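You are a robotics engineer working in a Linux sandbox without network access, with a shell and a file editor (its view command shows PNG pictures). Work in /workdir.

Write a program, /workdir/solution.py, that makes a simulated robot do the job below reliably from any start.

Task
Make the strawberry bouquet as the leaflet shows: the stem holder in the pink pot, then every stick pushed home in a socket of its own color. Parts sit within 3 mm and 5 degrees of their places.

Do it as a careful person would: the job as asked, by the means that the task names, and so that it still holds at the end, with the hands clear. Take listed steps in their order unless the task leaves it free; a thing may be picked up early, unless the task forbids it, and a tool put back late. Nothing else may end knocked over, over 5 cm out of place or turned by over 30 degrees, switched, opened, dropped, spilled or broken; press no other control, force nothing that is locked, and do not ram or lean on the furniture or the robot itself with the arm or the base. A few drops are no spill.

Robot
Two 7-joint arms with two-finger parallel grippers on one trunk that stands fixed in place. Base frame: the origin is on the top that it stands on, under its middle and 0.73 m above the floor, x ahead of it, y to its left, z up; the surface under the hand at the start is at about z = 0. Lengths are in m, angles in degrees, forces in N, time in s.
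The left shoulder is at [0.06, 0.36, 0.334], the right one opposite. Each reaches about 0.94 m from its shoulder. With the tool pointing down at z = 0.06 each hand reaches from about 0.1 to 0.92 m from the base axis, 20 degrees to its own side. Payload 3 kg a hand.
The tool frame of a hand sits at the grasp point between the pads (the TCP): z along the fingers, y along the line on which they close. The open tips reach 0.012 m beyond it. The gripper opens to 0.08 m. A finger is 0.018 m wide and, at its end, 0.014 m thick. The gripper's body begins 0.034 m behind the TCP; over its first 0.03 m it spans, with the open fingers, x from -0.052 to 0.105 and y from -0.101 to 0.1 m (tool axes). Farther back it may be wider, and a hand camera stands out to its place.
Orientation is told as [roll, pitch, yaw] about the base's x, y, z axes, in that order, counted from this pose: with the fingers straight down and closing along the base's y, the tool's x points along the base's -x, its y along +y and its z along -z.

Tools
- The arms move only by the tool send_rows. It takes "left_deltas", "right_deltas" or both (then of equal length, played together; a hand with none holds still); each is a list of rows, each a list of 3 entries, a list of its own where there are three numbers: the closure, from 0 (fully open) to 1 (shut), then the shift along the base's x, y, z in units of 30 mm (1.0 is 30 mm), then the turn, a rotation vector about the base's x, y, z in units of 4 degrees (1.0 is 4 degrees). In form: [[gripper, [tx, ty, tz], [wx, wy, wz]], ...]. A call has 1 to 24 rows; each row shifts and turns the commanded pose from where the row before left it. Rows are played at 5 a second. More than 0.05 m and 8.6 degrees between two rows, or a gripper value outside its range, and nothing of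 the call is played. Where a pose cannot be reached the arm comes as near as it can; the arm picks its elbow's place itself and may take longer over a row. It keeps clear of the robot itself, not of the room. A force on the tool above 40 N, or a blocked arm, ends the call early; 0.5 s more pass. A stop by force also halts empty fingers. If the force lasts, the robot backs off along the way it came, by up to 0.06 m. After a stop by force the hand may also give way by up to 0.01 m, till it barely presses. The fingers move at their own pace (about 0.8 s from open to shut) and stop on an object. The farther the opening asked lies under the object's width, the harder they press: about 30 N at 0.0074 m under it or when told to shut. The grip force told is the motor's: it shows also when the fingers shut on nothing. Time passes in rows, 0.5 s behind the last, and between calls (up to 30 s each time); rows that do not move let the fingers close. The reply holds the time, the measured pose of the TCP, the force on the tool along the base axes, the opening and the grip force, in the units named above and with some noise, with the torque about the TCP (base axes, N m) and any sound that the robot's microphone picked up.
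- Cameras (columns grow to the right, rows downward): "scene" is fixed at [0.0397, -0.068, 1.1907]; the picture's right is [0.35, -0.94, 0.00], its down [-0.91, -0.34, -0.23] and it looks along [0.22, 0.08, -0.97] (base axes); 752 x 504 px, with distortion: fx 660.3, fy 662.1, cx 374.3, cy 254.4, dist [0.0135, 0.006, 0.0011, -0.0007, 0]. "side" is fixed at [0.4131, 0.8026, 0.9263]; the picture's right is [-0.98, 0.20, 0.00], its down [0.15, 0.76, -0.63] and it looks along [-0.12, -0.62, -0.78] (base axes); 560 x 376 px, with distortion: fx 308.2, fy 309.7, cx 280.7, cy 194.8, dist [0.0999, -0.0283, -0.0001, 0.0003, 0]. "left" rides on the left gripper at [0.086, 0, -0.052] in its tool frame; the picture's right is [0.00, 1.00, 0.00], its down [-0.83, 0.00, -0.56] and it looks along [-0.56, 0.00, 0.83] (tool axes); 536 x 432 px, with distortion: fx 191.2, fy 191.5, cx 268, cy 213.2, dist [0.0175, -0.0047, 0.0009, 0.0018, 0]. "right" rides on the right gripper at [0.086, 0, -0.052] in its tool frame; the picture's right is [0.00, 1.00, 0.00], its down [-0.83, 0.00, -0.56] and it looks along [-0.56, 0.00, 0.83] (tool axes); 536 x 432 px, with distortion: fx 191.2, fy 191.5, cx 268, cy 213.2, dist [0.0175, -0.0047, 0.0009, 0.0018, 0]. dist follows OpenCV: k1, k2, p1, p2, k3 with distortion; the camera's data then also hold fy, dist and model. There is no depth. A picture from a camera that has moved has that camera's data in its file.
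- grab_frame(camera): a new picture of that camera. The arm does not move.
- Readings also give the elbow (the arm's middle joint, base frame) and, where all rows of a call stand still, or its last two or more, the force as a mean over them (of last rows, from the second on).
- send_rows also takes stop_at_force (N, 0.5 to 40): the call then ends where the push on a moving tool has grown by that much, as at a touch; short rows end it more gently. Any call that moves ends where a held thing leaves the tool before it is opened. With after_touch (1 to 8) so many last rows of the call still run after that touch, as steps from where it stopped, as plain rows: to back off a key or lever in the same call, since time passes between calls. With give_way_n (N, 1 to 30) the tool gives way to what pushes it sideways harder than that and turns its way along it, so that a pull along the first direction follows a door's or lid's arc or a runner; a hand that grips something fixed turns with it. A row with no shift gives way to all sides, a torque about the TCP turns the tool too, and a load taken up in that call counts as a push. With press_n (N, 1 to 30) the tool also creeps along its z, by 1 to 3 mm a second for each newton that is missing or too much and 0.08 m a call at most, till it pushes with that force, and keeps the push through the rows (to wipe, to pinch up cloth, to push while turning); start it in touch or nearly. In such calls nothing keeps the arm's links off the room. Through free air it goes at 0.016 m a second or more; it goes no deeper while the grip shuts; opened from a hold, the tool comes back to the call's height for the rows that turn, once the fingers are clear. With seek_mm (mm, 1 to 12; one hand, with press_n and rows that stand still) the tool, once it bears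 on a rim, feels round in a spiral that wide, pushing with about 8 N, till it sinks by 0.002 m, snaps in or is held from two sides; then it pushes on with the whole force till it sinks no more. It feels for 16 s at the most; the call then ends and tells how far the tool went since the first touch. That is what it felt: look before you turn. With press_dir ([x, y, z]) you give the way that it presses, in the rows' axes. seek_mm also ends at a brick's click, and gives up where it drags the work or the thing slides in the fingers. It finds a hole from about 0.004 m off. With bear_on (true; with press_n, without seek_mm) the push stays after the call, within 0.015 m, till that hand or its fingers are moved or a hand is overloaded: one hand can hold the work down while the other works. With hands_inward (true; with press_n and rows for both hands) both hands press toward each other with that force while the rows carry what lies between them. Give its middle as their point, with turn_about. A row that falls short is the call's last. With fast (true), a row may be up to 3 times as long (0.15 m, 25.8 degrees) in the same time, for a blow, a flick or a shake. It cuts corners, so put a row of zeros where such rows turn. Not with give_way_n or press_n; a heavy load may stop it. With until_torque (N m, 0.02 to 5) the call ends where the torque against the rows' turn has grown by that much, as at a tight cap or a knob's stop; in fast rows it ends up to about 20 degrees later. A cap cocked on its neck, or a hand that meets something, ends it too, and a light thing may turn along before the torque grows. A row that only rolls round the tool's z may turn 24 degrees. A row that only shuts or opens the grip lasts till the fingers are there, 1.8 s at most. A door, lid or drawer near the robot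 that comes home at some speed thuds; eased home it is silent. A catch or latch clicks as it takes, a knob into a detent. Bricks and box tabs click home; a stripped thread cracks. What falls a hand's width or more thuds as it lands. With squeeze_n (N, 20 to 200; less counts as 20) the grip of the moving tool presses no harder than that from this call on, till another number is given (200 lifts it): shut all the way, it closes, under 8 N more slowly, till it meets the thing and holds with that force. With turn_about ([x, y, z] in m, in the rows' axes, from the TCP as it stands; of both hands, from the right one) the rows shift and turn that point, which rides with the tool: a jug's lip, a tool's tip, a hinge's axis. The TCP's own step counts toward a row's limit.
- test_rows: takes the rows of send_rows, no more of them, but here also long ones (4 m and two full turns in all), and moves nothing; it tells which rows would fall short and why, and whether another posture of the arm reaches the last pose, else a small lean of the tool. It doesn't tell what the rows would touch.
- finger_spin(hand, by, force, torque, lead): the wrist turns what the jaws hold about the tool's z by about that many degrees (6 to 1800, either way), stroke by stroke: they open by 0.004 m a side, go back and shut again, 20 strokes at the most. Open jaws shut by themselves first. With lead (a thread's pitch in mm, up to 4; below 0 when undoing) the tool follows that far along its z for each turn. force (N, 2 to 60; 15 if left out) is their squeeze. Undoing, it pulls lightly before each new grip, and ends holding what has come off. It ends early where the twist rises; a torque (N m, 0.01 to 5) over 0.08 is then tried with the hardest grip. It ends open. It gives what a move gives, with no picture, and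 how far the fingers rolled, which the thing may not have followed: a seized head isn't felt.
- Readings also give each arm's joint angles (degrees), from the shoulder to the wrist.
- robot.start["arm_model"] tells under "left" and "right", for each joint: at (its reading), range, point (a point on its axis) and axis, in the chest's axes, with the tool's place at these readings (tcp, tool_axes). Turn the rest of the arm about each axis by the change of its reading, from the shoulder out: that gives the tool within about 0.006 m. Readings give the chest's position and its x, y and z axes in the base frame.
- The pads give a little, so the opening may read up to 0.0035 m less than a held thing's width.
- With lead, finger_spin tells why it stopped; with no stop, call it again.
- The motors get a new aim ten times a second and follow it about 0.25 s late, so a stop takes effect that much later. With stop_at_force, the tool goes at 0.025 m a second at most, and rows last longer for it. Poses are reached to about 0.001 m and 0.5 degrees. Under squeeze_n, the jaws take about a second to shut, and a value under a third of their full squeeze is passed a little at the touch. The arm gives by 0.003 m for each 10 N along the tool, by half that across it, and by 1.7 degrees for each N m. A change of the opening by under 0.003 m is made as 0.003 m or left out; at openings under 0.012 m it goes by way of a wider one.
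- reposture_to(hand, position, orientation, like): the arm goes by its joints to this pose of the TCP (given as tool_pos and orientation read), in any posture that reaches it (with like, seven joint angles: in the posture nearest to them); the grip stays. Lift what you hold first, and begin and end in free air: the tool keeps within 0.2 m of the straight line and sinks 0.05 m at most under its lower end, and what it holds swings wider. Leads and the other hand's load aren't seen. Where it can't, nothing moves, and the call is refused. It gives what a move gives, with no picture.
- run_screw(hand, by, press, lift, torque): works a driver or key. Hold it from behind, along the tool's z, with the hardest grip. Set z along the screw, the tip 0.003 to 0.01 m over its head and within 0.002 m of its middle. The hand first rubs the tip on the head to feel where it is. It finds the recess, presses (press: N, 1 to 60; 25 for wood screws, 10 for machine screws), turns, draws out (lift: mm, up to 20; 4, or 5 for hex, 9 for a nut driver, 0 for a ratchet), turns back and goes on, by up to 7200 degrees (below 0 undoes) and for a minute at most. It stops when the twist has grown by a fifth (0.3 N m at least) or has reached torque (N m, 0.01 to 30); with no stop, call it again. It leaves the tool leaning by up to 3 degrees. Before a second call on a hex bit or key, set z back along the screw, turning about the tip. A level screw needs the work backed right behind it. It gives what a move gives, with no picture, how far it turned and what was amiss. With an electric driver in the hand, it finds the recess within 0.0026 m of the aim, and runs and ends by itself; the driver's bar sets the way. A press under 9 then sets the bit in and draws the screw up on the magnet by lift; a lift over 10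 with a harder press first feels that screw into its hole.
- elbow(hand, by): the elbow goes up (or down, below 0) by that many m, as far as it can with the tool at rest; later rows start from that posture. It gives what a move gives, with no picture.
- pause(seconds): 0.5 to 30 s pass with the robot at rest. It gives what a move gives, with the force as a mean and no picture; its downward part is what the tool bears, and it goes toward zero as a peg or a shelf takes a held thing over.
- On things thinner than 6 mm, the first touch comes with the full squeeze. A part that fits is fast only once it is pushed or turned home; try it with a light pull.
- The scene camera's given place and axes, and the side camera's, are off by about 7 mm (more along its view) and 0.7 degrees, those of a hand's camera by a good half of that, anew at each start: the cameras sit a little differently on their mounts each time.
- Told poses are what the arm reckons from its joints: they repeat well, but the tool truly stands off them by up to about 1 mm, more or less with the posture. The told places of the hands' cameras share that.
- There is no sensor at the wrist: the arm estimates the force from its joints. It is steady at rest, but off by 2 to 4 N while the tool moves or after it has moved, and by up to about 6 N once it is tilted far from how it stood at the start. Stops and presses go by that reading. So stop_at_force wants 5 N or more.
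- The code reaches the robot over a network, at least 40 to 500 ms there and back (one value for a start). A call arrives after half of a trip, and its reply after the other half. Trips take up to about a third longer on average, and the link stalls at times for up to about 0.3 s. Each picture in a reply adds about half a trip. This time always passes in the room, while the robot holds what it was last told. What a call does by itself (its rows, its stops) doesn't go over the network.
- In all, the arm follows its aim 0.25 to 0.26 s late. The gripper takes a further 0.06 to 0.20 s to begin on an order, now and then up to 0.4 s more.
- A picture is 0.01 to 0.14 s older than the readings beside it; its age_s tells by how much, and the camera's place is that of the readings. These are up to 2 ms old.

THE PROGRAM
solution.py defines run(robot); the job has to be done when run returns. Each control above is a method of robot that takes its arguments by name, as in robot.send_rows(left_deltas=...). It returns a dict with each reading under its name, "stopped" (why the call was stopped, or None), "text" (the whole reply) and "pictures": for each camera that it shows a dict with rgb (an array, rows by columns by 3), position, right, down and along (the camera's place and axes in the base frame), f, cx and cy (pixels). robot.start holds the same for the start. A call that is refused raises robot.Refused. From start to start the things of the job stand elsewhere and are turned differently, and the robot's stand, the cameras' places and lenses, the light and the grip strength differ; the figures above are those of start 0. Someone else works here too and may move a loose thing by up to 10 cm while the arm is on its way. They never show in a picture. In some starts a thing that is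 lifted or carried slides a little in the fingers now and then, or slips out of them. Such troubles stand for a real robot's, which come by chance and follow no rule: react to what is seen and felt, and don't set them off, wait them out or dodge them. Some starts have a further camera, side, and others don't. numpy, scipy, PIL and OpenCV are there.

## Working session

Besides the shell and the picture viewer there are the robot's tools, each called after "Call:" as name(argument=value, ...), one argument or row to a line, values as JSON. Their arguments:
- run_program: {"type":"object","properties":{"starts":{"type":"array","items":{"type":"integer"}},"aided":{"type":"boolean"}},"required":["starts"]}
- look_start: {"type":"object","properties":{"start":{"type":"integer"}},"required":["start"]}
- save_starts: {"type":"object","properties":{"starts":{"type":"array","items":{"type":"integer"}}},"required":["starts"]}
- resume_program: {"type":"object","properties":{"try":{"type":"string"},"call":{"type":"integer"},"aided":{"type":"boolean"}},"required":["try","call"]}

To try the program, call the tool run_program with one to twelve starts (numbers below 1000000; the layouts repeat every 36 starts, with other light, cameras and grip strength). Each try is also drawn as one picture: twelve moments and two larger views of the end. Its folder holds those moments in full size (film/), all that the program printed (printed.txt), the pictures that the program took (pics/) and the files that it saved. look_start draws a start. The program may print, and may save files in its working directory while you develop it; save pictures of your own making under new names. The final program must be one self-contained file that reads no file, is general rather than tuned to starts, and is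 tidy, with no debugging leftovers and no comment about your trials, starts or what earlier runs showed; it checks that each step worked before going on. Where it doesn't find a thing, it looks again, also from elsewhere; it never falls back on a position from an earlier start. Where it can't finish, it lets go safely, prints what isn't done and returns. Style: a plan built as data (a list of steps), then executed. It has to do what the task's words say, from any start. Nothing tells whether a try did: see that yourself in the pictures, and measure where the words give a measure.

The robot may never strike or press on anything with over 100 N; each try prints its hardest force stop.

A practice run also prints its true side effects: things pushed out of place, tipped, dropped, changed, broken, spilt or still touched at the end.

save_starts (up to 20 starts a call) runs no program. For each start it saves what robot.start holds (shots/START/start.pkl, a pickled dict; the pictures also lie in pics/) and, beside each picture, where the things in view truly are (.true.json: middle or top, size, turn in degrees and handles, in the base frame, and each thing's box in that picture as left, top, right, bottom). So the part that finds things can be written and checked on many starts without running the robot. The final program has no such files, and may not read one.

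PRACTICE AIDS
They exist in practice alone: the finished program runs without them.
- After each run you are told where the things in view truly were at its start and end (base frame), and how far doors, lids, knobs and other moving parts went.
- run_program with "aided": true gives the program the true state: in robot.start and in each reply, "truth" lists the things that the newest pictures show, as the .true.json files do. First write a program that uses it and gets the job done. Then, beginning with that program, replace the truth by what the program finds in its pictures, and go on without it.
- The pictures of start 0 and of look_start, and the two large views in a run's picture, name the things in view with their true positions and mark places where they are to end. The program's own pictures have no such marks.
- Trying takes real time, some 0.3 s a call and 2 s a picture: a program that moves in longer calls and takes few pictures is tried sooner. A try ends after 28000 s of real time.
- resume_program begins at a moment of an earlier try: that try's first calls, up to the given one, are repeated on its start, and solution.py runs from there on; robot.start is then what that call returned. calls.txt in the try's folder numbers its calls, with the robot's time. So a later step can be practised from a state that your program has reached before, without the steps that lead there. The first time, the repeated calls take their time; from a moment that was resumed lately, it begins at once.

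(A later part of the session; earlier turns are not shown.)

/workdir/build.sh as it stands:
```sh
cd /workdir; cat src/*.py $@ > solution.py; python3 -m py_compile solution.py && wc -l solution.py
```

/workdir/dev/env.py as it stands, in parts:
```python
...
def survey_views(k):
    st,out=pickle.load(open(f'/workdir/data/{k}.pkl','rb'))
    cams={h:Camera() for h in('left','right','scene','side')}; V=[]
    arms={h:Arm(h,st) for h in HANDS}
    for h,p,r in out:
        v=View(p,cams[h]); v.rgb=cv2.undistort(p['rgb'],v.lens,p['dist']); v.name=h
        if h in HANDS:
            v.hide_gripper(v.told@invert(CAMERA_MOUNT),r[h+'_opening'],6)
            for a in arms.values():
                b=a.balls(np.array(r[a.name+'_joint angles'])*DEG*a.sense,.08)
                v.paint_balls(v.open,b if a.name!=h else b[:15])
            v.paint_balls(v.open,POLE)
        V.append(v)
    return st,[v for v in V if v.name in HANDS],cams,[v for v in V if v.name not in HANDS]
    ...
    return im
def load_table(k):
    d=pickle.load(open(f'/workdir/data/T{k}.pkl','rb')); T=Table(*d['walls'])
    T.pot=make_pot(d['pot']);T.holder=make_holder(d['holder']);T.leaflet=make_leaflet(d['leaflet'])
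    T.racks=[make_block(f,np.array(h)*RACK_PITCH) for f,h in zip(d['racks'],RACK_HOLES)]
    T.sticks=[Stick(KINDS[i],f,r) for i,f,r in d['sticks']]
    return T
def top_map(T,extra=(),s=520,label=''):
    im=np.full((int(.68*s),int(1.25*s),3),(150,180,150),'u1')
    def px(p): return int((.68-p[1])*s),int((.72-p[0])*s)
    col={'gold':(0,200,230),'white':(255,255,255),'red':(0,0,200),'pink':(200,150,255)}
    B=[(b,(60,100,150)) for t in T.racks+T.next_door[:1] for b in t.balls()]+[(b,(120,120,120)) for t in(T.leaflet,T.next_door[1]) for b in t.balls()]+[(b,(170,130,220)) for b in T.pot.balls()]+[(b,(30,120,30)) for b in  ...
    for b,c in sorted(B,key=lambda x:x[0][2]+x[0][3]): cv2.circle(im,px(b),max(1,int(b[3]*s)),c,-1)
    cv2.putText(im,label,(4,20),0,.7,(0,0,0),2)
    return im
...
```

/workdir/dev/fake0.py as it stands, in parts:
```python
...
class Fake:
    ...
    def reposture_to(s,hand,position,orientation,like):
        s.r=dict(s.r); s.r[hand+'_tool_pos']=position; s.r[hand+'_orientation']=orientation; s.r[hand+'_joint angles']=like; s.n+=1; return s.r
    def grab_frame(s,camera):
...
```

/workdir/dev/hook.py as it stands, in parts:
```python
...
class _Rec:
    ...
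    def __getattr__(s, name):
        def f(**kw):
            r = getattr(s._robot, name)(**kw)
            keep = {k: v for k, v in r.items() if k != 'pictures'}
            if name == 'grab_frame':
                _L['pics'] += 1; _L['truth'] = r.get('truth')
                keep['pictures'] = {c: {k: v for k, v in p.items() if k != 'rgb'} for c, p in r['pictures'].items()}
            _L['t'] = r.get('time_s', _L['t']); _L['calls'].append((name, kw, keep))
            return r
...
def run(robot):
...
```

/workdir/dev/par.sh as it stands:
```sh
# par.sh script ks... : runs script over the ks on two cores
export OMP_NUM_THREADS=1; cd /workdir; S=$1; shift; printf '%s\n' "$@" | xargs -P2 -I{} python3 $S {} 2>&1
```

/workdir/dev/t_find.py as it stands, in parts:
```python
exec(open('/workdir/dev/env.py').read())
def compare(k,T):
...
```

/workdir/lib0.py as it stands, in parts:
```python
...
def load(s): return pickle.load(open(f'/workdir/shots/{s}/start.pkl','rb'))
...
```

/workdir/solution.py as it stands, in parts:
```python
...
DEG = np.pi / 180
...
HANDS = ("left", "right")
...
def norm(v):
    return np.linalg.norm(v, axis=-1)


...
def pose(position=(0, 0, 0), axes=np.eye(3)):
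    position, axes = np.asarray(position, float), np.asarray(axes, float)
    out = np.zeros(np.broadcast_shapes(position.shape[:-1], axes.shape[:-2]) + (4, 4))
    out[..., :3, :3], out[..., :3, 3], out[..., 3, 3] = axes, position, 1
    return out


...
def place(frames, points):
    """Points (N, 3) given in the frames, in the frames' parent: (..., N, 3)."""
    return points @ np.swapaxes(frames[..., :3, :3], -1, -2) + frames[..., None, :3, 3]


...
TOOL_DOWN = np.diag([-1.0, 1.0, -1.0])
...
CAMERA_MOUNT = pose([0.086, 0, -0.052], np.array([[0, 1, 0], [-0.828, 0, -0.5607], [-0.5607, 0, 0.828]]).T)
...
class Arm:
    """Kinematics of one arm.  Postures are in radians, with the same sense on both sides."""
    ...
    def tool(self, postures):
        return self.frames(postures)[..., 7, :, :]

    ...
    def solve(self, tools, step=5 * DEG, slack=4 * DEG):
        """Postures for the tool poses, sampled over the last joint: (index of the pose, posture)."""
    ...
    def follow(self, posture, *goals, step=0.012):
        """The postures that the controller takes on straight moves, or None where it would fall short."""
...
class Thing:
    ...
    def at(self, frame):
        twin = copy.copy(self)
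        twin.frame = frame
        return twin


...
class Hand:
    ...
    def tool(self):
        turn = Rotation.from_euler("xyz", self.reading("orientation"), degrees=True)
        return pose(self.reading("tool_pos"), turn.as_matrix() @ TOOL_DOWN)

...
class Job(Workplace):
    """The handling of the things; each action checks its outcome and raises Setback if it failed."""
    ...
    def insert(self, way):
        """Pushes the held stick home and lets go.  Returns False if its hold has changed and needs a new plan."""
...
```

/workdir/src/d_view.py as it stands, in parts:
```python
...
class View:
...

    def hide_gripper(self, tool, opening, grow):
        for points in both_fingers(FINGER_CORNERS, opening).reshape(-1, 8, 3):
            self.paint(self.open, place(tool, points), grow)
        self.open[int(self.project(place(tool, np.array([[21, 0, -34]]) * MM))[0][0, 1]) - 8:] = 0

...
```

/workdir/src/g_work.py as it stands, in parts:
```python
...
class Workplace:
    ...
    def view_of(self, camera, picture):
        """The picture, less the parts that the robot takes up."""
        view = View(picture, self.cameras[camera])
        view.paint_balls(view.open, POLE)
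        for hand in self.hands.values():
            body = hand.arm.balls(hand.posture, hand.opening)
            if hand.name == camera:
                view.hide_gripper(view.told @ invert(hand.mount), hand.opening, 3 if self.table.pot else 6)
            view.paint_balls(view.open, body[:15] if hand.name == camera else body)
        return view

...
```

```bash
cd /workdir && python3 - <<'E'
def sub(f,a,b,n=1):
    s=open(f).read(); assert s.count(a)>=1,(f,a); assert n==0 or s.count(a)==n,(f,a,s.count(a)); open(f,'w').write(s.replace(a,b))
sub('src/g_work.py','hand.opening, 3 if self.table.pot else 6)','hand.opening, 4)')
sub('src/d_view.py','def hide_gripper(self, tool, opening, grow):','def hide_gripper(self, tool, opening):')
sub('src/d_view.py','place(tool, points), grow)','place(tool, points), 4)')
sub('src/g_work.py','hand.opening, 4)','hand.opening)')
sub('dev/env.py',"r[h+'_opening'],6)","r[h+'_opening'])")
E
cat > dev/fake.py <<'E'
# runs solution.py on a purely kinematic robot with the vision's verdicts stubbed: catches slips in the code
import sys,os,time,pickle; sys.path.insert(0,'/workdir')
from lib0 import load
exec(compile(open('/workdir/solution.py').read(),'solution.py','exec'))
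_e=open('/workdir/dev/env.py').read(); exec(_e[_e.index('def load_table'):_e.index('def top_map')])
K=int(sys.argv[1]); os.makedirs(f'/tmp/fake{K}',exist_ok=True); os.chdir(f'/tmp/fake{K}')
class Fake:
    class Refused(Exception): pass
    def __init__(s,k): s.start=load(k); s.r=dict(s.start); s.arms={h:Arm(h,s.start) for h in HANDS}; s.want=0
    def q(s,h): return np.array(s.r[h+'_joint angles'])*DEG*s.arms[h].sense
    def put(s,h,q):
        s.r=dict(s.r); T=s.arms[h].tool(q); s.r[h+'_tool_pos']=T[:3,3]; s.r[h+'_orientation']=Rotation.from_matrix(T[:3,:3]@TOOL_DOWN).as_euler('xyz',degrees=True); s.r[h+'_joint angles']=q/DEG*s.arms[h].sense; s.r['time_s']+=1; s.r['pictures']={}
    def reposture_to(s,hand,position,orientation,like): s.put(hand,np.array(like)*DEG*s.arms[hand].sense); return s.r
    def send_rows(s,**kw):
        for h in HANDS:
            R=kw.get(h+'_deltas')
            if R:
                assert len(R)<=24 and all(norm(np.array(r[1]))*.03<=.05 and norm(np.array(r[2]))*4<=8.6 for r in R)
                T=s.arms[h].tool(s.q(h)); G=pose(T[:3,3]+.03*np.sum([r[1] for r in R],0),Rotation.from_rotvec(4*DEG*np.sum([r[2] for r in R],0)).as_matrix()@T[:3,:3])
                t=s.arms[h].follow(s.q(h),G)
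                if t is None: print('NOFOLLOW'); i,q=s.arms[h].solve(G,slack=0); t=[q[np.argmin(norm(q-s.q(h)))]]
                s.put(h,t[-1]); s.r[h+'_opening']=.08*(1-R[-1][0]) if R[-1][0]<1 else s.want if s.r[h+'_opening']>s.want+.002 else s.r[h+'_opening']
        return s.r
    def grab_frame(s,camera):
        p=dict(s.start['pictures'][camera]); T=s.arms[camera].tool(s.q(camera))@CAMERA_MOUNT; p.update(position=T[:3,3],right=T[:3,0],down=T[:3,1],along=T[:3,2]); return dict(pictures={camera:p})
F=Fake(K); _T=[]
def read_table(views,held):
    if not _T: _T.append(load_table(K))
    return _T[0]
_fit,_bo=fit,borne_out
def fit(things,views,*a,**k): _fit([t.at(t.frame) for t in things],views[-1:],(2,))
def borne_out(t,v): _bo(t,v); return True
_co=Job.close_on
def co(s,t,w,*a): F.want=float(w.grasp.width)-.001; return _co(s,t,w,*a)
Job.close_on=co
run(F)
E
bash build.sh dev/hook.py; time bash dev/par.sh dev/fake.py 0 2; sed -n 1,40p /tmp/fake0/log.txt
```

```text
2304 solution.py
left: []
t 418 cpu 50 calls 581 pics 163
left: []
t 536 cpu 83 calls 737 pics 201
  25.0 SURVEY pics 1-14 sticks 17 loose 6 planted 0 seated False
  25.0   GRASP left holder [0.439,0.117,0.0] set [0.0,0.0,0.0,0.0,0.0,0.0,0.0] cost 0.4 exit 2 call 39
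  30.0     see#15 holder ok sup [0.01,0.6] [0.01,0.6] d [0.0,0.0,0.0] 
  31.0     see#16 holder ok sup [0.01,0.6] [0.01,0.6] d [0.0,0.0,0.0] 
  33.0     shut 15.0 of 16.0
  35.0     hold#17 holder ok n 1 sup [0.01,0.6] at [0.0,-0.0,47.0] axis [-0.0,0.0,-57.0] open 15.0 
  37.0     hold#18 holder ok n 2 sup [0.01,0.6] at [0.0,-0.0,47.0] axis [-0.0,0.0,-57.0] open 15.0 
  37.0     see#18 pot ok sup [0.06,0.6] [0.06,0.6] d [0.0,0.0,0.0] 
  37.0   SET DOWN [0.261,-0.024,0.097] call 55
  51.0     see#23 holder ok sup [0.0,0.6] [0.0,0.6] d [0.0,0.0,0.0] 
  51.0   GRASP right gold [0.285,-0.149,0.016] set [70.0,90.0,150.0,0.0,2.0,0.0,9.0] cost 5.0 exit 2 call 74
  56.0     see#24 gold ok sup [0.11,0.13] [0.11,0.13] d [0.0,0.0,0.0] 
  57.0     see#25 gold ok sup [0.1,0.11] [0.1,0.11] d [0.0,0.0,0.0] 
  59.0     shut 3.0 of 4.0
  61.0     hold#26 gold ok n 1 sup [0.58,0.19] at [-70.0,0.0,2.0] tip [44.2,-0.0,2.0] open 3.0 
  62.0     hold#27 gold ok n 2 sup [0.58,0.19] at [-70.0,0.0,2.0] tip [44.2,-0.0,2.0] open 3.0 
  62.0   GRASP left gold [0.458,0.033,0.355] set [0.0,0.0,150.0,0.0,4.0,0.0,8.0] cost 0.5 exit None call 89
  64.0     see#28 gold ok sup [0.06,0.17] [0.06,0.17] d [0.0,0.0,0.0] 
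  65.0     see#29 gold ok sup [0.04,0.2] [0.04,0.2] d [0.0,0.0,0.0] 
  67.0     shut 34.0 of 35.0
  70.0     hold#30 gold ok n 1 sup [0.06,0.09] at [-0.0,0.0,2.5] tip [-0.0,0.0,116.7] open 34.0 
  70.0   INSERT left 0 cost 0.0 call 100
  72.0     hold#31 gold ok n 2 sup [0.1,0.09] at [-0.0,0.0,2.5] tip [-0.0,0.0,116.7] open 34.0 
  72.0     see#31 holder ok sup [0.02,0.6] [0.02,0.6] d [0.0,0.0,0.0] 
  73.0     hold#32 gold ok n 3 sup [0.08,0.09] at [-0.0,0.0,2.5] tip [-0.0,0.0,116.7] open 34.0 
  73.0     see#32 holder ok sup [0.02,0.6] [0.02,0.6] d [0.0,0.0,0.0] 
  78.0     see#33 gold ok sup [0.06,0.16] [0.06,0.16] d [0.0,0.0,0.0] 
  78.0   GRASP left white [0.269,-0.23,0.12] set [0.0,-10.0,210.0,0.0,4.0,0.0,8.0] cost 0.6 exit 1 call 111
  80.0     see#34 white ok sup [0.08,0.6] [0.08,0.6] d [0.0,0.0,0.0] 
  81.0     see#35 white ok sup [0.05,0.27] [0.05,0.27] d [0.0,0.0,0.0] 
  83.0     shut 34.0 of 35.0
  84.0     hold#36 white ok n 1 sup [0.07,0.09] at [0.3,-0.0,2.5] tip [-19.5,-0.0,114.8] open 34.0 
  84.0   INSERT left 2 cost 0.0 call 120
  86.0     hold#37 white ok n 2 sup [0.1,0.09] at [0.3,-0.0,2.5] tip [-19.5,-0.0,114.8] open 34.0 
  86.0     see#37 holder ok sup [0.03,0.6] [0.03,0.6] d [0.0,0.0,0.0] 
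  87.0     hold#38 white ok n 3 sup [0.07,0.09] at [0.3,-0.0,2.5] tip [-19.5,-0.0,114.8] open 34.0 
  87.0     see#38 holder ok sup [0.03,0.6] [0.03,0.6] d [0.0,0.0,0.0] 
  92.0     see#39 white ok sup [0.06,0.17] [0.06,0.17] d [0.0,0.0,0.0] 
  92.0   GRASP left white [0.27,-0.292,0.12] set [0.0,-20.0,225.0,0.0,4.0,0.0,8.0] cost 0.7 exit 1 call 131
  95.0     see#40 white ok sup [0.1,0.6] [0.1,0.6] d [0.0,0.0,0.0] 
real	1m23.609s
user	2m12.557s
sys	0m1.374s
```

Call:
run_program(
  starts=[0,3,6,1],
  aided=true,
)

```text
start 0: the program ran to its end; ended at 685 s after 383 calls; force stops 0; side effects: none; picture: runs/013_start0/film.png
truly, at the start (base frame, m): pink pot middle [0.261, -0.024, 0.038], turned 93.0 degrees; stem holder middle [0.439, 0.118, 0.028], turned -96.0 degrees; gold strawberry skewer middle [0.325, -0.161, 0.02], turned -105.0 degrees; white strawberry skewer middle [0.27, -0.23, 0.077], turned 175.0 degrees; white strawberry skewer middle [0.27, -0.291, 0.077], turned 18.0 degrees; white strawberry skewer middle [0.272, -0.351, 0.077], turned -60.0 degrees; white strawberry skewer middle [0.245, -0.159, 0.022], turned -71.0 degrees; pink strawberry skewer middle [0.27, 0.33, 0.063], turned -114.0 degrees; pink strawberry skewer middle [0.269, 0.271, 0.063], turned -103.0 degrees; pink strawberry skewer middle [0.366, 0.191, 0.056], turned -176.0 degrees; pink strawberry skewer middle [0.271, 0.149, 0.063], turned -6.0 degrees; pink strawberry skewer middle [0.348, 0.553, 0.023], turned 136.0 degrees; pink strawberry skewer middle [0.33, 0.269, 0.063], turned -129.0 degrees; pink strawberry skewer middle [0.33, 0.209, 0.063], turned -82.0 degrees; pink strawberry skewer middle [0.33, 0.15, 0.063], turned -115.0 degrees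; chocolate heart pick middle [0.331, -0.348, 0.084], turned 92.0 degrees
truly, at the end (base frame, m): pink pot middle [0.261, -0.024, 0.038], turned 93.0 degrees; stem holder middle [0.261, -0.023, 0.078], turned -97.0 degrees; gold strawberry skewer middle [0.263, -0.025, 0.15], turned -134.0 degrees; white strawberry skewer middle [0.228, -0.049, 0.124], turned -65.0 degrees; white strawberry skewer middle [0.287, -0.056, 0.124], turned -147.0 degrees; white strawberry skewer middle [0.272, -0.351, 0.077], turned -60.0 degrees; white strawberry skewer middle [0.245, -0.159, 0.022], turned -71.0 degrees; pink strawberry skewer middle [0.27, 0.33, 0.063], turned -114.0 degrees; pink strawberry skewer middle [0.269, 0.271, 0.063], turned -103.0 degrees; pink strawberry skewer middle [0.366, 0.191, 0.056], turned -176.0 degrees; pink strawberry skewer middle [0.271, 0.149, 0.063], turned -6.0 degrees; pink strawberry skewer middle [0.348, 0.553, 0.023], turned 136.0 degrees; pink strawberry skewer middle [0.33, 0.269, 0.063], turned -129.0 degrees; pink strawberry skewer middle [0.33, 0.209, 0.063], turned -82.0 degrees; pink strawberry skewer middle [0.33, 0.15, 0.063], turned -115.0 degrees; chocolate heart pick middle [0.331, -0.348, 0.084], turned 92.0 degrees
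Setback: something is in the way of setting down.
Setback: the left hand was held up: refused: it found no way there; nothing moved.
Setback: the left hand was held up: refused: it found no way there; nothing moved.
Setback: the left hand was held up: refused: it found no way there; nothing moved.
Setback: the left hand was held up: the arm took another posture.
Setback: the left hand was held up: refused: it found no way there; nothing moved.
left: [('plant_stick', 'white strawberry'), ('plant_stick', 'white strawberry'), ('make_room', 'chocolate heart'), ('plant_stick',
t 685 cpu 85 calls 379 pics 113

start 3: the program ran to its end; ended at 646 s after 437 calls; force stops 0; side effects: posy white3 is still touched; picture: runs/013_start3/film.png
truly, at the start (base frame, m): pink pot middle [0.286, -0.021, 0.038], turned -16.0 degrees; stem holder middle [0.443, 0.135, 0.028], turned 91.0 degrees; gold strawberry skewer middle [0.321, -0.296, 0.077], turned 133.0 degrees; white strawberry skewer middle [0.197, -0.233, 0.022], turned 5.0 degrees; white strawberry skewer middle [0.263, -0.31, 0.077], turned 31.0 degrees; white strawberry skewer middle [0.278, -0.369, 0.077], turned -48.0 degrees; white strawberry skewer middle [0.32, -0.152, 0.022], turned -32.0 degrees; pink strawberry skewer middle [0.253, 0.333, 0.063], turned -115.0 degrees; pink strawberry skewer middle [0.255, 0.275, 0.063], turned -98.0 degrees; pink strawberry skewer middle [0.255, 0.213, 0.063], turned 147.0 degrees; pink strawberry skewer middle [0.273, 0.107, 0.023], turned 70.0 degrees; pink strawberry skewer middle [0.314, 0.334, 0.063], turned 130.0 degrees; pink strawberry skewer middle [0.372, 0.272, 0.023], turned 179.0 degrees; pink strawberry skewer middle [0.312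, 0.215, 0.063], turned -84.0 degrees; pink strawberry skewer middle [0.312, 0.153, 0.063], turned -115.0 degrees; chocolate heart pick middle [0.334, -0.353, 0.084], turned 104.0 degrees
truly, at the end (base frame, m): pink pot middle [0.286, -0.021, 0.038], turned -16.0 degrees; stem holder middle [0.285, -0.021, 0.078], turned 142.0 degrees; gold strawberry skewer middle [0.283, -0.023, 0.15], turned -143.0 degrees; white strawberry skewer middle [0.299, 0.056, 0.031], turned 49.0 degrees; white strawberry skewer middle [0.222, 0.012, 0.011], turned -29.0 degrees; white strawberry skewer middle [0.29, -0.062, 0.124], turned 97.0 degrees; white strawberry skewer middle [0.424, 0.113, 0.275], turned 5.0 degrees; pink strawberry skewer middle [0.253, 0.333, 0.063], turned -115.0 degrees; pink strawberry skewer middle [0.255, 0.275, 0.063], turned -98.0 degrees; pink strawberry skewer middle [0.255, 0.213, 0.063], turned 147.0 degrees; pink strawberry skewer middle [0.273, 0.107, 0.023], turned 70.0 degrees; pink strawberry skewer middle [0.314, 0.334, 0.063], turned 130.0 degrees; pink strawberry skewer middle [0.372, 0.272, 0.023], turned 179.0 degrees; pink strawberry skewer middle [0.312, 0.215, 0.063], turned -84.0 degrees; pink strawberry skewer middle [0.312, 0.153, 0.063], turned -115.0 degrees; chocolate heart pick middle [0.334, -0.353, 0.084], turned 104.0 degrees
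Setback: the left hand was held up: the arm took another posture.
Setback: the left hand was held up: the arm took another posture.
Setback: the stick does not stand in its socket.
Setback: a thing has moved.
Setback: a thing has moved.
Setback: a thing is not where it was seen.
left: [('plant_stick', 'white strawberry'), ('plant_stick', 'white strawberry'), ('plant_stick', 'white strawberry'), ('make_room'
t 646 cpu 89 calls 437 pics 134

start 6: the program ran to its end; ended at 654 s after 439 calls; force stops 0; side effects: posy white3 is still touched; picture: runs/013_start6/film.png
truly, at the start (base frame, m): pink pot middle [0.324, -0.036, 0.038], turned -85.0 degrees; stem holder middle [0.449, 0.11, 0.028], turned -90.0 degrees; gold strawberry skewer middle [0.329, -0.29, 0.077], turned 121.0 degrees; white strawberry skewer middle [0.204, -0.163, 0.022], turned -25.0 degrees; white strawberry skewer middle [0.27, -0.291, 0.077], turned 18.0 degrees; white strawberry skewer middle [0.272, -0.351, 0.077], turned -60.0 degrees; white strawberry skewer middle [0.351, -0.177, 0.026], turned 159.0 degrees; pink strawberry skewer middle [0.272, 0.331, 0.063], turned -114.0 degrees; pink strawberry skewer middle [0.272, 0.271, 0.063], turned -98.0 degrees; pink strawberry skewer middle [0.272, 0.209, 0.063], turned 148.0 degrees; pink strawberry skewer middle [0.271, 0.149, 0.063], turned -6.0 degrees; pink strawberry skewer middle [0.332, 0.329, 0.063], turned 131.0 degrees; pink strawberry skewer middle [0.396, 0.219, 0.023], turned 9.0 degrees; pink strawberry skewer middle [0.355, 0.083, 0.019], turned 145.0 degrees; pink strawberry skewer middle [0.296, 0.061, 0.023], turned -47.0 degrees; chocolate heart pick middle [0.217, -0.209, 0.006], turned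 -3.0 degrees
truly, at the end (base frame, m): pink pot middle [0.324, -0.036, 0.038], turned -85.0 degrees; stem holder middle [0.323, -0.037, 0.078], turned 150.0 degrees; gold strawberry skewer middle [0.324, -0.034, 0.15], turned 91.0 degrees; white strawberry skewer middle [0.318, 0.134, 0.04], turned 135.0 degrees; white strawberry skewer middle [0.283, -0.048, 0.124], turned 115.0 degrees; white strawberry skewer middle [0.333, -0.077, 0.124], turned 135.0 degrees; white strawberry skewer middle [0.602, 0.244, 0.382], turned -160.0 degrees; pink strawberry skewer middle [0.272, 0.331, 0.063], turned -114.0 degrees; pink strawberry skewer middle [0.272, 0.271, 0.063], turned -98.0 degrees; pink strawberry skewer middle [0.272, 0.209, 0.063], turned 148.0 degrees; pink strawberry skewer middle [0.269, 0.152, 0.063], turned -5.0 degrees; pink strawberry skewer middle [0.332, 0.329, 0.063], turned 131.0 degrees; pink strawberry skewer middle [0.396, 0.219, 0.023], turned 9.0 degrees; pink strawberry skewer middle [0.36, 0.081, 0.024], turned 158.0 degrees; pink strawberry skewer middle [0.317, 0.054, 0.021], turned -81.0 degrees; chocolate heart pick middle [0.217, -0.209, 0.006], turned -3.0 degrees
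Setback: the left hand was held up: the arm took another posture.
Setback: the stick met something on its way to the socket.
Setback: a thing is not where it was seen.
Setback: a thing has moved.
Setback: a thing has moved.
Setback: the left hand was held up: the arm took another posture.
left: [('plant_stick', 'white strawberry'), ('plant_stick', 'white strawberry'), ('make_room', 'chocolate heart'), ('plant_stick',
t 654 cpu 86 calls 439 pics 128

start 1: the program ran to its end; ended at 470 s after 299 calls; force stops 0; side effects: none; picture: runs/013_start1/film.png
truly, at the start (base frame, m): pink pot middle [0.256, -0.033, 0.038], turned 61.0 degrees; stem holder middle [0.452, 0.095, 0.028], turned -87.0 degrees; gold strawberry skewer middle [0.329, -0.288, 0.077], turned 121.0 degrees; white strawberry skewer middle [0.329, -0.178, 0.026], turned 161.0 degrees; white strawberry skewer middle [0.2, -0.252, 0.022], turned 11.0 degrees; white strawberry skewer middle [0.272, -0.351, 0.077], turned -60.0 degrees; white strawberry skewer middle [0.226, -0.165, 0.022], turned -51.0 degrees; pink strawberry skewer middle [0.27, 0.33, 0.063], turned -114.0 degrees; pink strawberry skewer middle [0.272, 0.271, 0.063], turned -98.0 degrees; pink strawberry skewer middle [0.27, 0.211, 0.063], turned 148.0 degrees; pink strawberry skewer middle [0.236, 0.103, 0.021], turned 90.0 degrees; pink strawberry skewer middle [0.33, 0.331, 0.063], turned 131.0 degrees; pink strawberry skewer middle [0.489, 0.296, 0.023], turned -11.0 degrees; pink strawberry skewer middle [0.33, 0.211, 0.063], turned -84.0 degrees; pink strawberry skewer middle [0.36, 0.1, 0.023], turned -54.0 degrees; chocolate heart pick middle [0.331, -0.348, 0.084], turned 92.0 degrees
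truly, at the end (base frame, m): pink pot middle [0.256, -0.033, 0.038], turned 61.0 degrees; stem holder middle [0.256, -0.034, 0.078], turned 75.0 degrees; gold strawberry skewer middle [0.258, -0.035, 0.15], turned -14.0 degrees; white strawberry skewer middle [0.329, -0.178, 0.026], turned 161.0 degrees; white strawberry skewer middle [0.2, -0.252, 0.022], turned 11.0 degrees; white strawberry skewer middle [0.272, -0.351, 0.077], turned -60.0 degrees; white strawberry skewer middle [0.226, -0.165, 0.022], turned -51.0 degrees; pink strawberry skewer middle [0.27, 0.33, 0.063], turned -114.0 degrees; pink strawberry skewer middle [0.272, 0.271, 0.063], turned -98.0 degrees; pink strawberry skewer middle [0.27, 0.211, 0.063], turned 148.0 degrees; pink strawberry skewer middle [0.236, 0.103, 0.021], turned 90.0 degrees; pink strawberry skewer middle [0.33, 0.331, 0.063], turned 131.0 degrees; pink strawberry skewer middle [0.489, 0.296, 0.023], turned -11.0 degrees; pink strawberry skewer middle [0.33, 0.211, 0.063], turned -84.0 degrees; pink strawberry skewer middle [0.36, 0.1, 0.023], turned -54.0 degrees; chocolate heart pick middle [0.331, -0.348, 0.084], turned 92.0 degrees
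Setback: the left hand was held up: refused: it found no way there; nothing moved.
Setback: the left hand was held up: refused: it found no way there; nothing moved.
Setback: the left hand was held up: refused: it found no way there; nothing moved.
Setback: the left hand was held up: refused: it found no way there; nothing moved.
Setback: the left hand was held up: the arm took another posture.
Setback: the left hand was held up: refused: it found no way there; nothing moved.
left: [('make_room', 'white strawberry'), ('plant_stick', 'white strawberry'), ('plant_stick', 'white strawberry'), ('plant_stick'
t 470 cpu 82 calls 294 pics 92
```

```bash
cd /workdir; ls runs/013_start0; cut -c1-170 runs/013_start0/log.txt | head -75
```

```text
calls.txt
film
film.png
log.txt
pics
printed.txt
rec.pkl
solution.py
  61.5 SURVEY pics 1-14 sticks 17 loose 6 planted 0 seated False
  74.6   GRASP left holder [0.439,0.117,0.0] set [0.0,0.0,0.0,0.0,0.0,0.0,0.0] cost 0.4 exit 1 call 40
  84.7     see#15 holder ok sup [0.51,0.6] [0.59,0.6] d [-0.5,-0.1,0.0] err [-0.6,-1.2,-0.5]
  88.1     see#16 holder ok sup [0.41,0.6] [0.45,0.6] d [-0.2,-0.1,0.0] err [-0.9,-1.3,-0.5]
  92.2     shut 13.6 of 16.0
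  97.5     hold#17 holder ok n 1 sup [0.48,0.6] at [0.5,-0.6,45.2] axis [-0.1,-0.3,-57.0] open 13.6 err [-0.1,-1.2,2.0]
 103.1     hold#18 holder ok n 2 sup [0.5,0.6] at [0.3,-0.7,45.5] axis [-0.3,-0.3,-57.0] open 13.6 err [-0.1,-0.2,1.2]
 103.1     see#18 pot ok sup [0.88,0.6] [0.88,0.6] d [-0.0,0.0,-0.0] err [-0.0,-0.8,-0.0]
 103.1   SET DOWN [0.262,-0.025,0.096] call 55
 108.1     touch short 16.2 F [-0.5,1.7,-0.1]
Setback: something is in the way of setting down.
 111.2     hold#19 holder ok n 3 sup [0.51,0.6] at [0.3,-0.7,45.6] axis [-0.3,-0.3,-57.0] open 13.6 err [0.2,0.0,1.3]
 173.2 SURVEY pics 20-33 sticks 17 loose 6 planted 0 seated False
 191.5     hold#34 holder ok n 1 sup [0.54,0.6] at [-0.1,0.1,45.2] axis [0.6,-0.1,-57.0] open 13.6 err [0.3,-1.9,1.9]
 191.5     see#34 pot ok sup [0.26,0.6] [0.29,0.6] d [-0.1,-0.0,-0.0] err [0.2,-0.4,-0.0]
 191.5   SET DOWN [0.261,-0.024,0.095] call 99
 197.2     touch short 5.2 F [-1.0,1.2,-0.3]
 229.4     see#39 holder ok sup [0.31,0.6] [0.42,0.6] d [-1.2,-1.7,0.0] err [1.0,-1.2,-0.5]
 232.1   GRASP right gold [0.286,-0.149,0.016] set [70.0,90.0,150.0,0.0,2.0,0.0,9.0] cost 4.9 exit 2 call 119
 241.0     see#40 gold ok sup [0.49,0.91] [0.47,0.91] d [0.0,0.1,0.2] err [1.5,-0.3,0.5] tilt 0
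 244.4     see#41 gold ok sup [0.45,0.85] [0.45,0.89] d [-0.0,0.1,-0.2] err [1.4,-0.2,0.5] tilt 0
 249.2     shut 2.7 of 4.0
 255.6     hold#42 gold ok n 1 sup [0.6,0.82] at [-70.4,0.4,2.6] tip [43.7,-1.0,-0.1] open 2.9 err [2.3,-2.1,1.1] tilt 2
 262.9     hold#43 gold ok n 1 sup [0.6,0.37] at [-70.3,5.0,3.4] tip [43.3,-5.6,-2.5] open 2.9 err [0.3,-0.8,0.1] tilt 5
 262.9   GRASP left gold [0.391,0.077,0.396] set [0.0,10.0,120.0,0.0,4.0,0.0,8.0] cost 0.6 exit None call 136
 267.5     see#44 gold ok sup [0.2,0.3] [0.49,0.3] d [2.7,-2.4,1.8] err [0.3,-1.4,0.9] tilt 4
 270.6     see#45 gold ok sup [0.34,0.42] [0.55,0.44] d [2.0,-0.7,-1.1] err [0.3,-0.1,-1.4] tilt 1
 275.1     shut 32.9 of 35.0
 284.4     hold#46 gold ok n 1 sup [0.45,0.58] at [-0.4,-1.0,2.6] tip [20.3,1.8,114.8] open 32.9 err [0.3,0.1,-1.9] tilt 1
 284.4   INSERT left 0 cost 0.0 call 148
 294.0     hold#47 gold ok n 2 sup [0.43,0.65] at [-0.3,-0.7,2.6] tip [19.9,2.0,114.9] open 32.9 err [-2.5,-0.0,-1.2] tilt -1
 294.0     see#47 holder ok sup [0.36,0.6] [0.41,0.6] d [-0.4,-0.2,0.0] err [0.6,-1.5,-0.5]
 297.1     hold#48 gold ok n 3 sup [0.48,0.76] at [0.2,-0.7,2.5] tip [20.3,2.0,114.9] open 32.9 err [-2.0,-0.4,-1.1] tilt -1
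 297.1     see#48 holder ok sup [0.33,0.6] [0.39,0.6] d [-0.5,-0.1,0.0] err [0.1,-1.6,-0.5]
 301.2     touch short 3.5 F [-0.6,1.8,0.2]
 306.3     see#49 gold ok sup [0.51,0.52] [0.66,0.51] d [1.0,-1.2,-0.1] err [-1.3,-1.4,-0.5] tilt -1
 310.4   GRASP left white [0.27,-0.23,0.12] set [0.0,-10.0,210.0,0.0,4.0,0.0,8.0] cost 0.6 exit 1 call 162
 313.5     see#50 white ok sup [0.28,0.6] [0.28,0.6] d [-0.1,0.0,0.0] err [0.6,-0.0,0.3] tilt 0
 316.7     see#51 white ok sup [0.23,0.28] [0.24,0.28] d [-0.1,-0.0,0.0] err [0.5,-0.0,0.3] tilt 0
 320.7     shut 32.3 of 35.0
 326.0     hold#52 white ok n 1 sup [0.66,0.56] at [0.5,-0.2,2.6] tip [-21.9,-0.0,114.4] open 32.3 err [-1.8,-0.2,0.5] tilt 1
 326.0   INSERT left 3 cost 0.0 call 171
 333.3     hold#53 white ok n 2 sup [0.57,0.69] at [0.4,-0.1,2.7] tip [-21.8,0.0,114.5] open 32.3 err [-0.5,-2.9,-0.2] tilt -1
 333.3     see#53 holder ok sup [0.71,0.6] [0.7,0.6] d [0.1,0.2,0.0] err [0.2,-1.4,-0.5]
 336.5     hold#54 white ok n 3 sup [0.69,0.62] at [0.3,-0.0,2.7] tip [-22.3,0.1,114.5] open 32.3 err [0.3,-3.1,-0.7] tilt -2
 336.5     see#54 holder ok sup [0.69,0.6] [0.69,0.6] d [-0.1,0.2,0.0] err [0.2,-1.2,-0.5]
 340.7     touch short 3.8 F [-1.5,-1.4,0.4]
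 345.9     see#55 white ok sup [0.3,0.32] [0.59,0.25] d [-0.8,-3.6,-0.8] err [-0.1,-1.8,0.6] tilt -1
 349.6   GRASP left white [0.27,-0.292,0.12] set [0.0,-20.0,225.0,0.0,4.0,0.0,8.0] cost 0.7 exit 1 call 184
 355.4     see#56 white ok sup [0.38,0.6] [0.39,0.6] d [-0.0,-0.0,-0.0] err [0.7,-0.6,0.5] tilt 0
 358.8     see#57 white ok sup [0.27,0.48] [0.28,0.49] d [-0.1,-0.0,-0.0] err [0.7,-0.7,0.5] tilt 0
 363.0     shut 32.6 of 35.0
 368.2     hold#58 white ok n 1 sup [0.68,0.37] at [0.3,-0.2,1.9] tip [-41.4,-2.1,108.0] open 32.6 err [-2.3,-0.3,0.9] tilt 1
 368.2   INSERT left 4 cost 0.0 call 194
 376.2     hold#59 white ok n 2 sup [0.6,0.57] at [0.5,-0.2,2.1] tip [-32.4,-2.3,111.3] open 32.6 err [-1.4,1.0,2.1] tilt 2
 376.2     see#59 holder ok sup [0.46,0.6] [0.62,0.6] d [1.1,1.8,0.0] err [0.2,-0.4,-0.5]
 379.2     hold#60 white ok n 3 sup [0.7,0.64] at [0.1,-0.2,2.3] tip [-33.6,-2.3,111.2] open 32.6 err [-1.4,0.1,1.2] tilt 2
 379.2     see#60 holder ok sup [0.62,0.6] [0.62,0.6] d [0.1,0.1,0.0] err [0.3,-0.3,-0.5]
 382.4     touch short 30.6 F [0.4,0.4,1.6]
 383.4     hold#61 white ok n 1 sup [0.7,0.66] at [-0.0,-0.1,2.4] tip [-34.1,-1.8,111.2] open 32.6 err [-0.9,0.8,1.2] tilt 2
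 383.4     see#61 holder ok sup [0.61,0.6] [0.62,0.6] d [0.1,-0.0,0.0] err [0.4,-0.4,-0.5]
 385.1     hold#62 white ok n 2 sup [0.69,0.65] at [-0.2,-0.1,2.4] tip [-34.9,-1.8,111.0] open 32.6 err [-0.8,0.5,0.3] tilt 1
 385.1     see#62 holder ok sup [0.62,0.6] [0.62,0.6] d [0.1,0.1,0.0] err [0.5,-0.2,-0.5]
 388.3     touch short 30.4 F [-1.7,1.0,1.6]
 389.4     hold#63 white ok n 1 sup [0.68,0.67] at [-0.2,-0.2,2.4] tip [-34.7,-1.6,111.0] open 32.6 err [-0.2,0.3,0.2] tilt 2
 389.4     see#63 holder ok sup [0.61,0.6] [0.61,0.6] d [0.0,-0.0,0.0] err [0.5,-0.3,-0.5]
 393.9     touch short 4.8 F [0.0,1.6,1.5]
 399.0     see#64 white ok sup [0.21,0.31] [0.54,0.24] d [3.2,-3.5,-1.4] err [0.3,0.1,0.3] tilt -1
 402.7   GRASP left white [0.274,-0.353,0.12] set [0.0,-30.0,225.0,0.0,4.0,0.0,8.0] cost 0.9 exit 1 call 217
 406.7    stop: refused: it found no way there; nothing moved
Setback: the left hand was held up: refused: it found no way there; nothing moved.
 474.9 SURVEY pics 65-78 sticks 17 loose 5 planted 3 seated True
 486.7   GRASP left white [0.274,-0.353,0.119] set [0.0,-30.0,225.0,0.0,4.0,0.0,8.0] cost 0.9 exit 1 call 263
 492.0    stop: refused: it found no way there; nothing moved
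Setback: the left hand was held up: refused: it found no way there; nothing moved.
```

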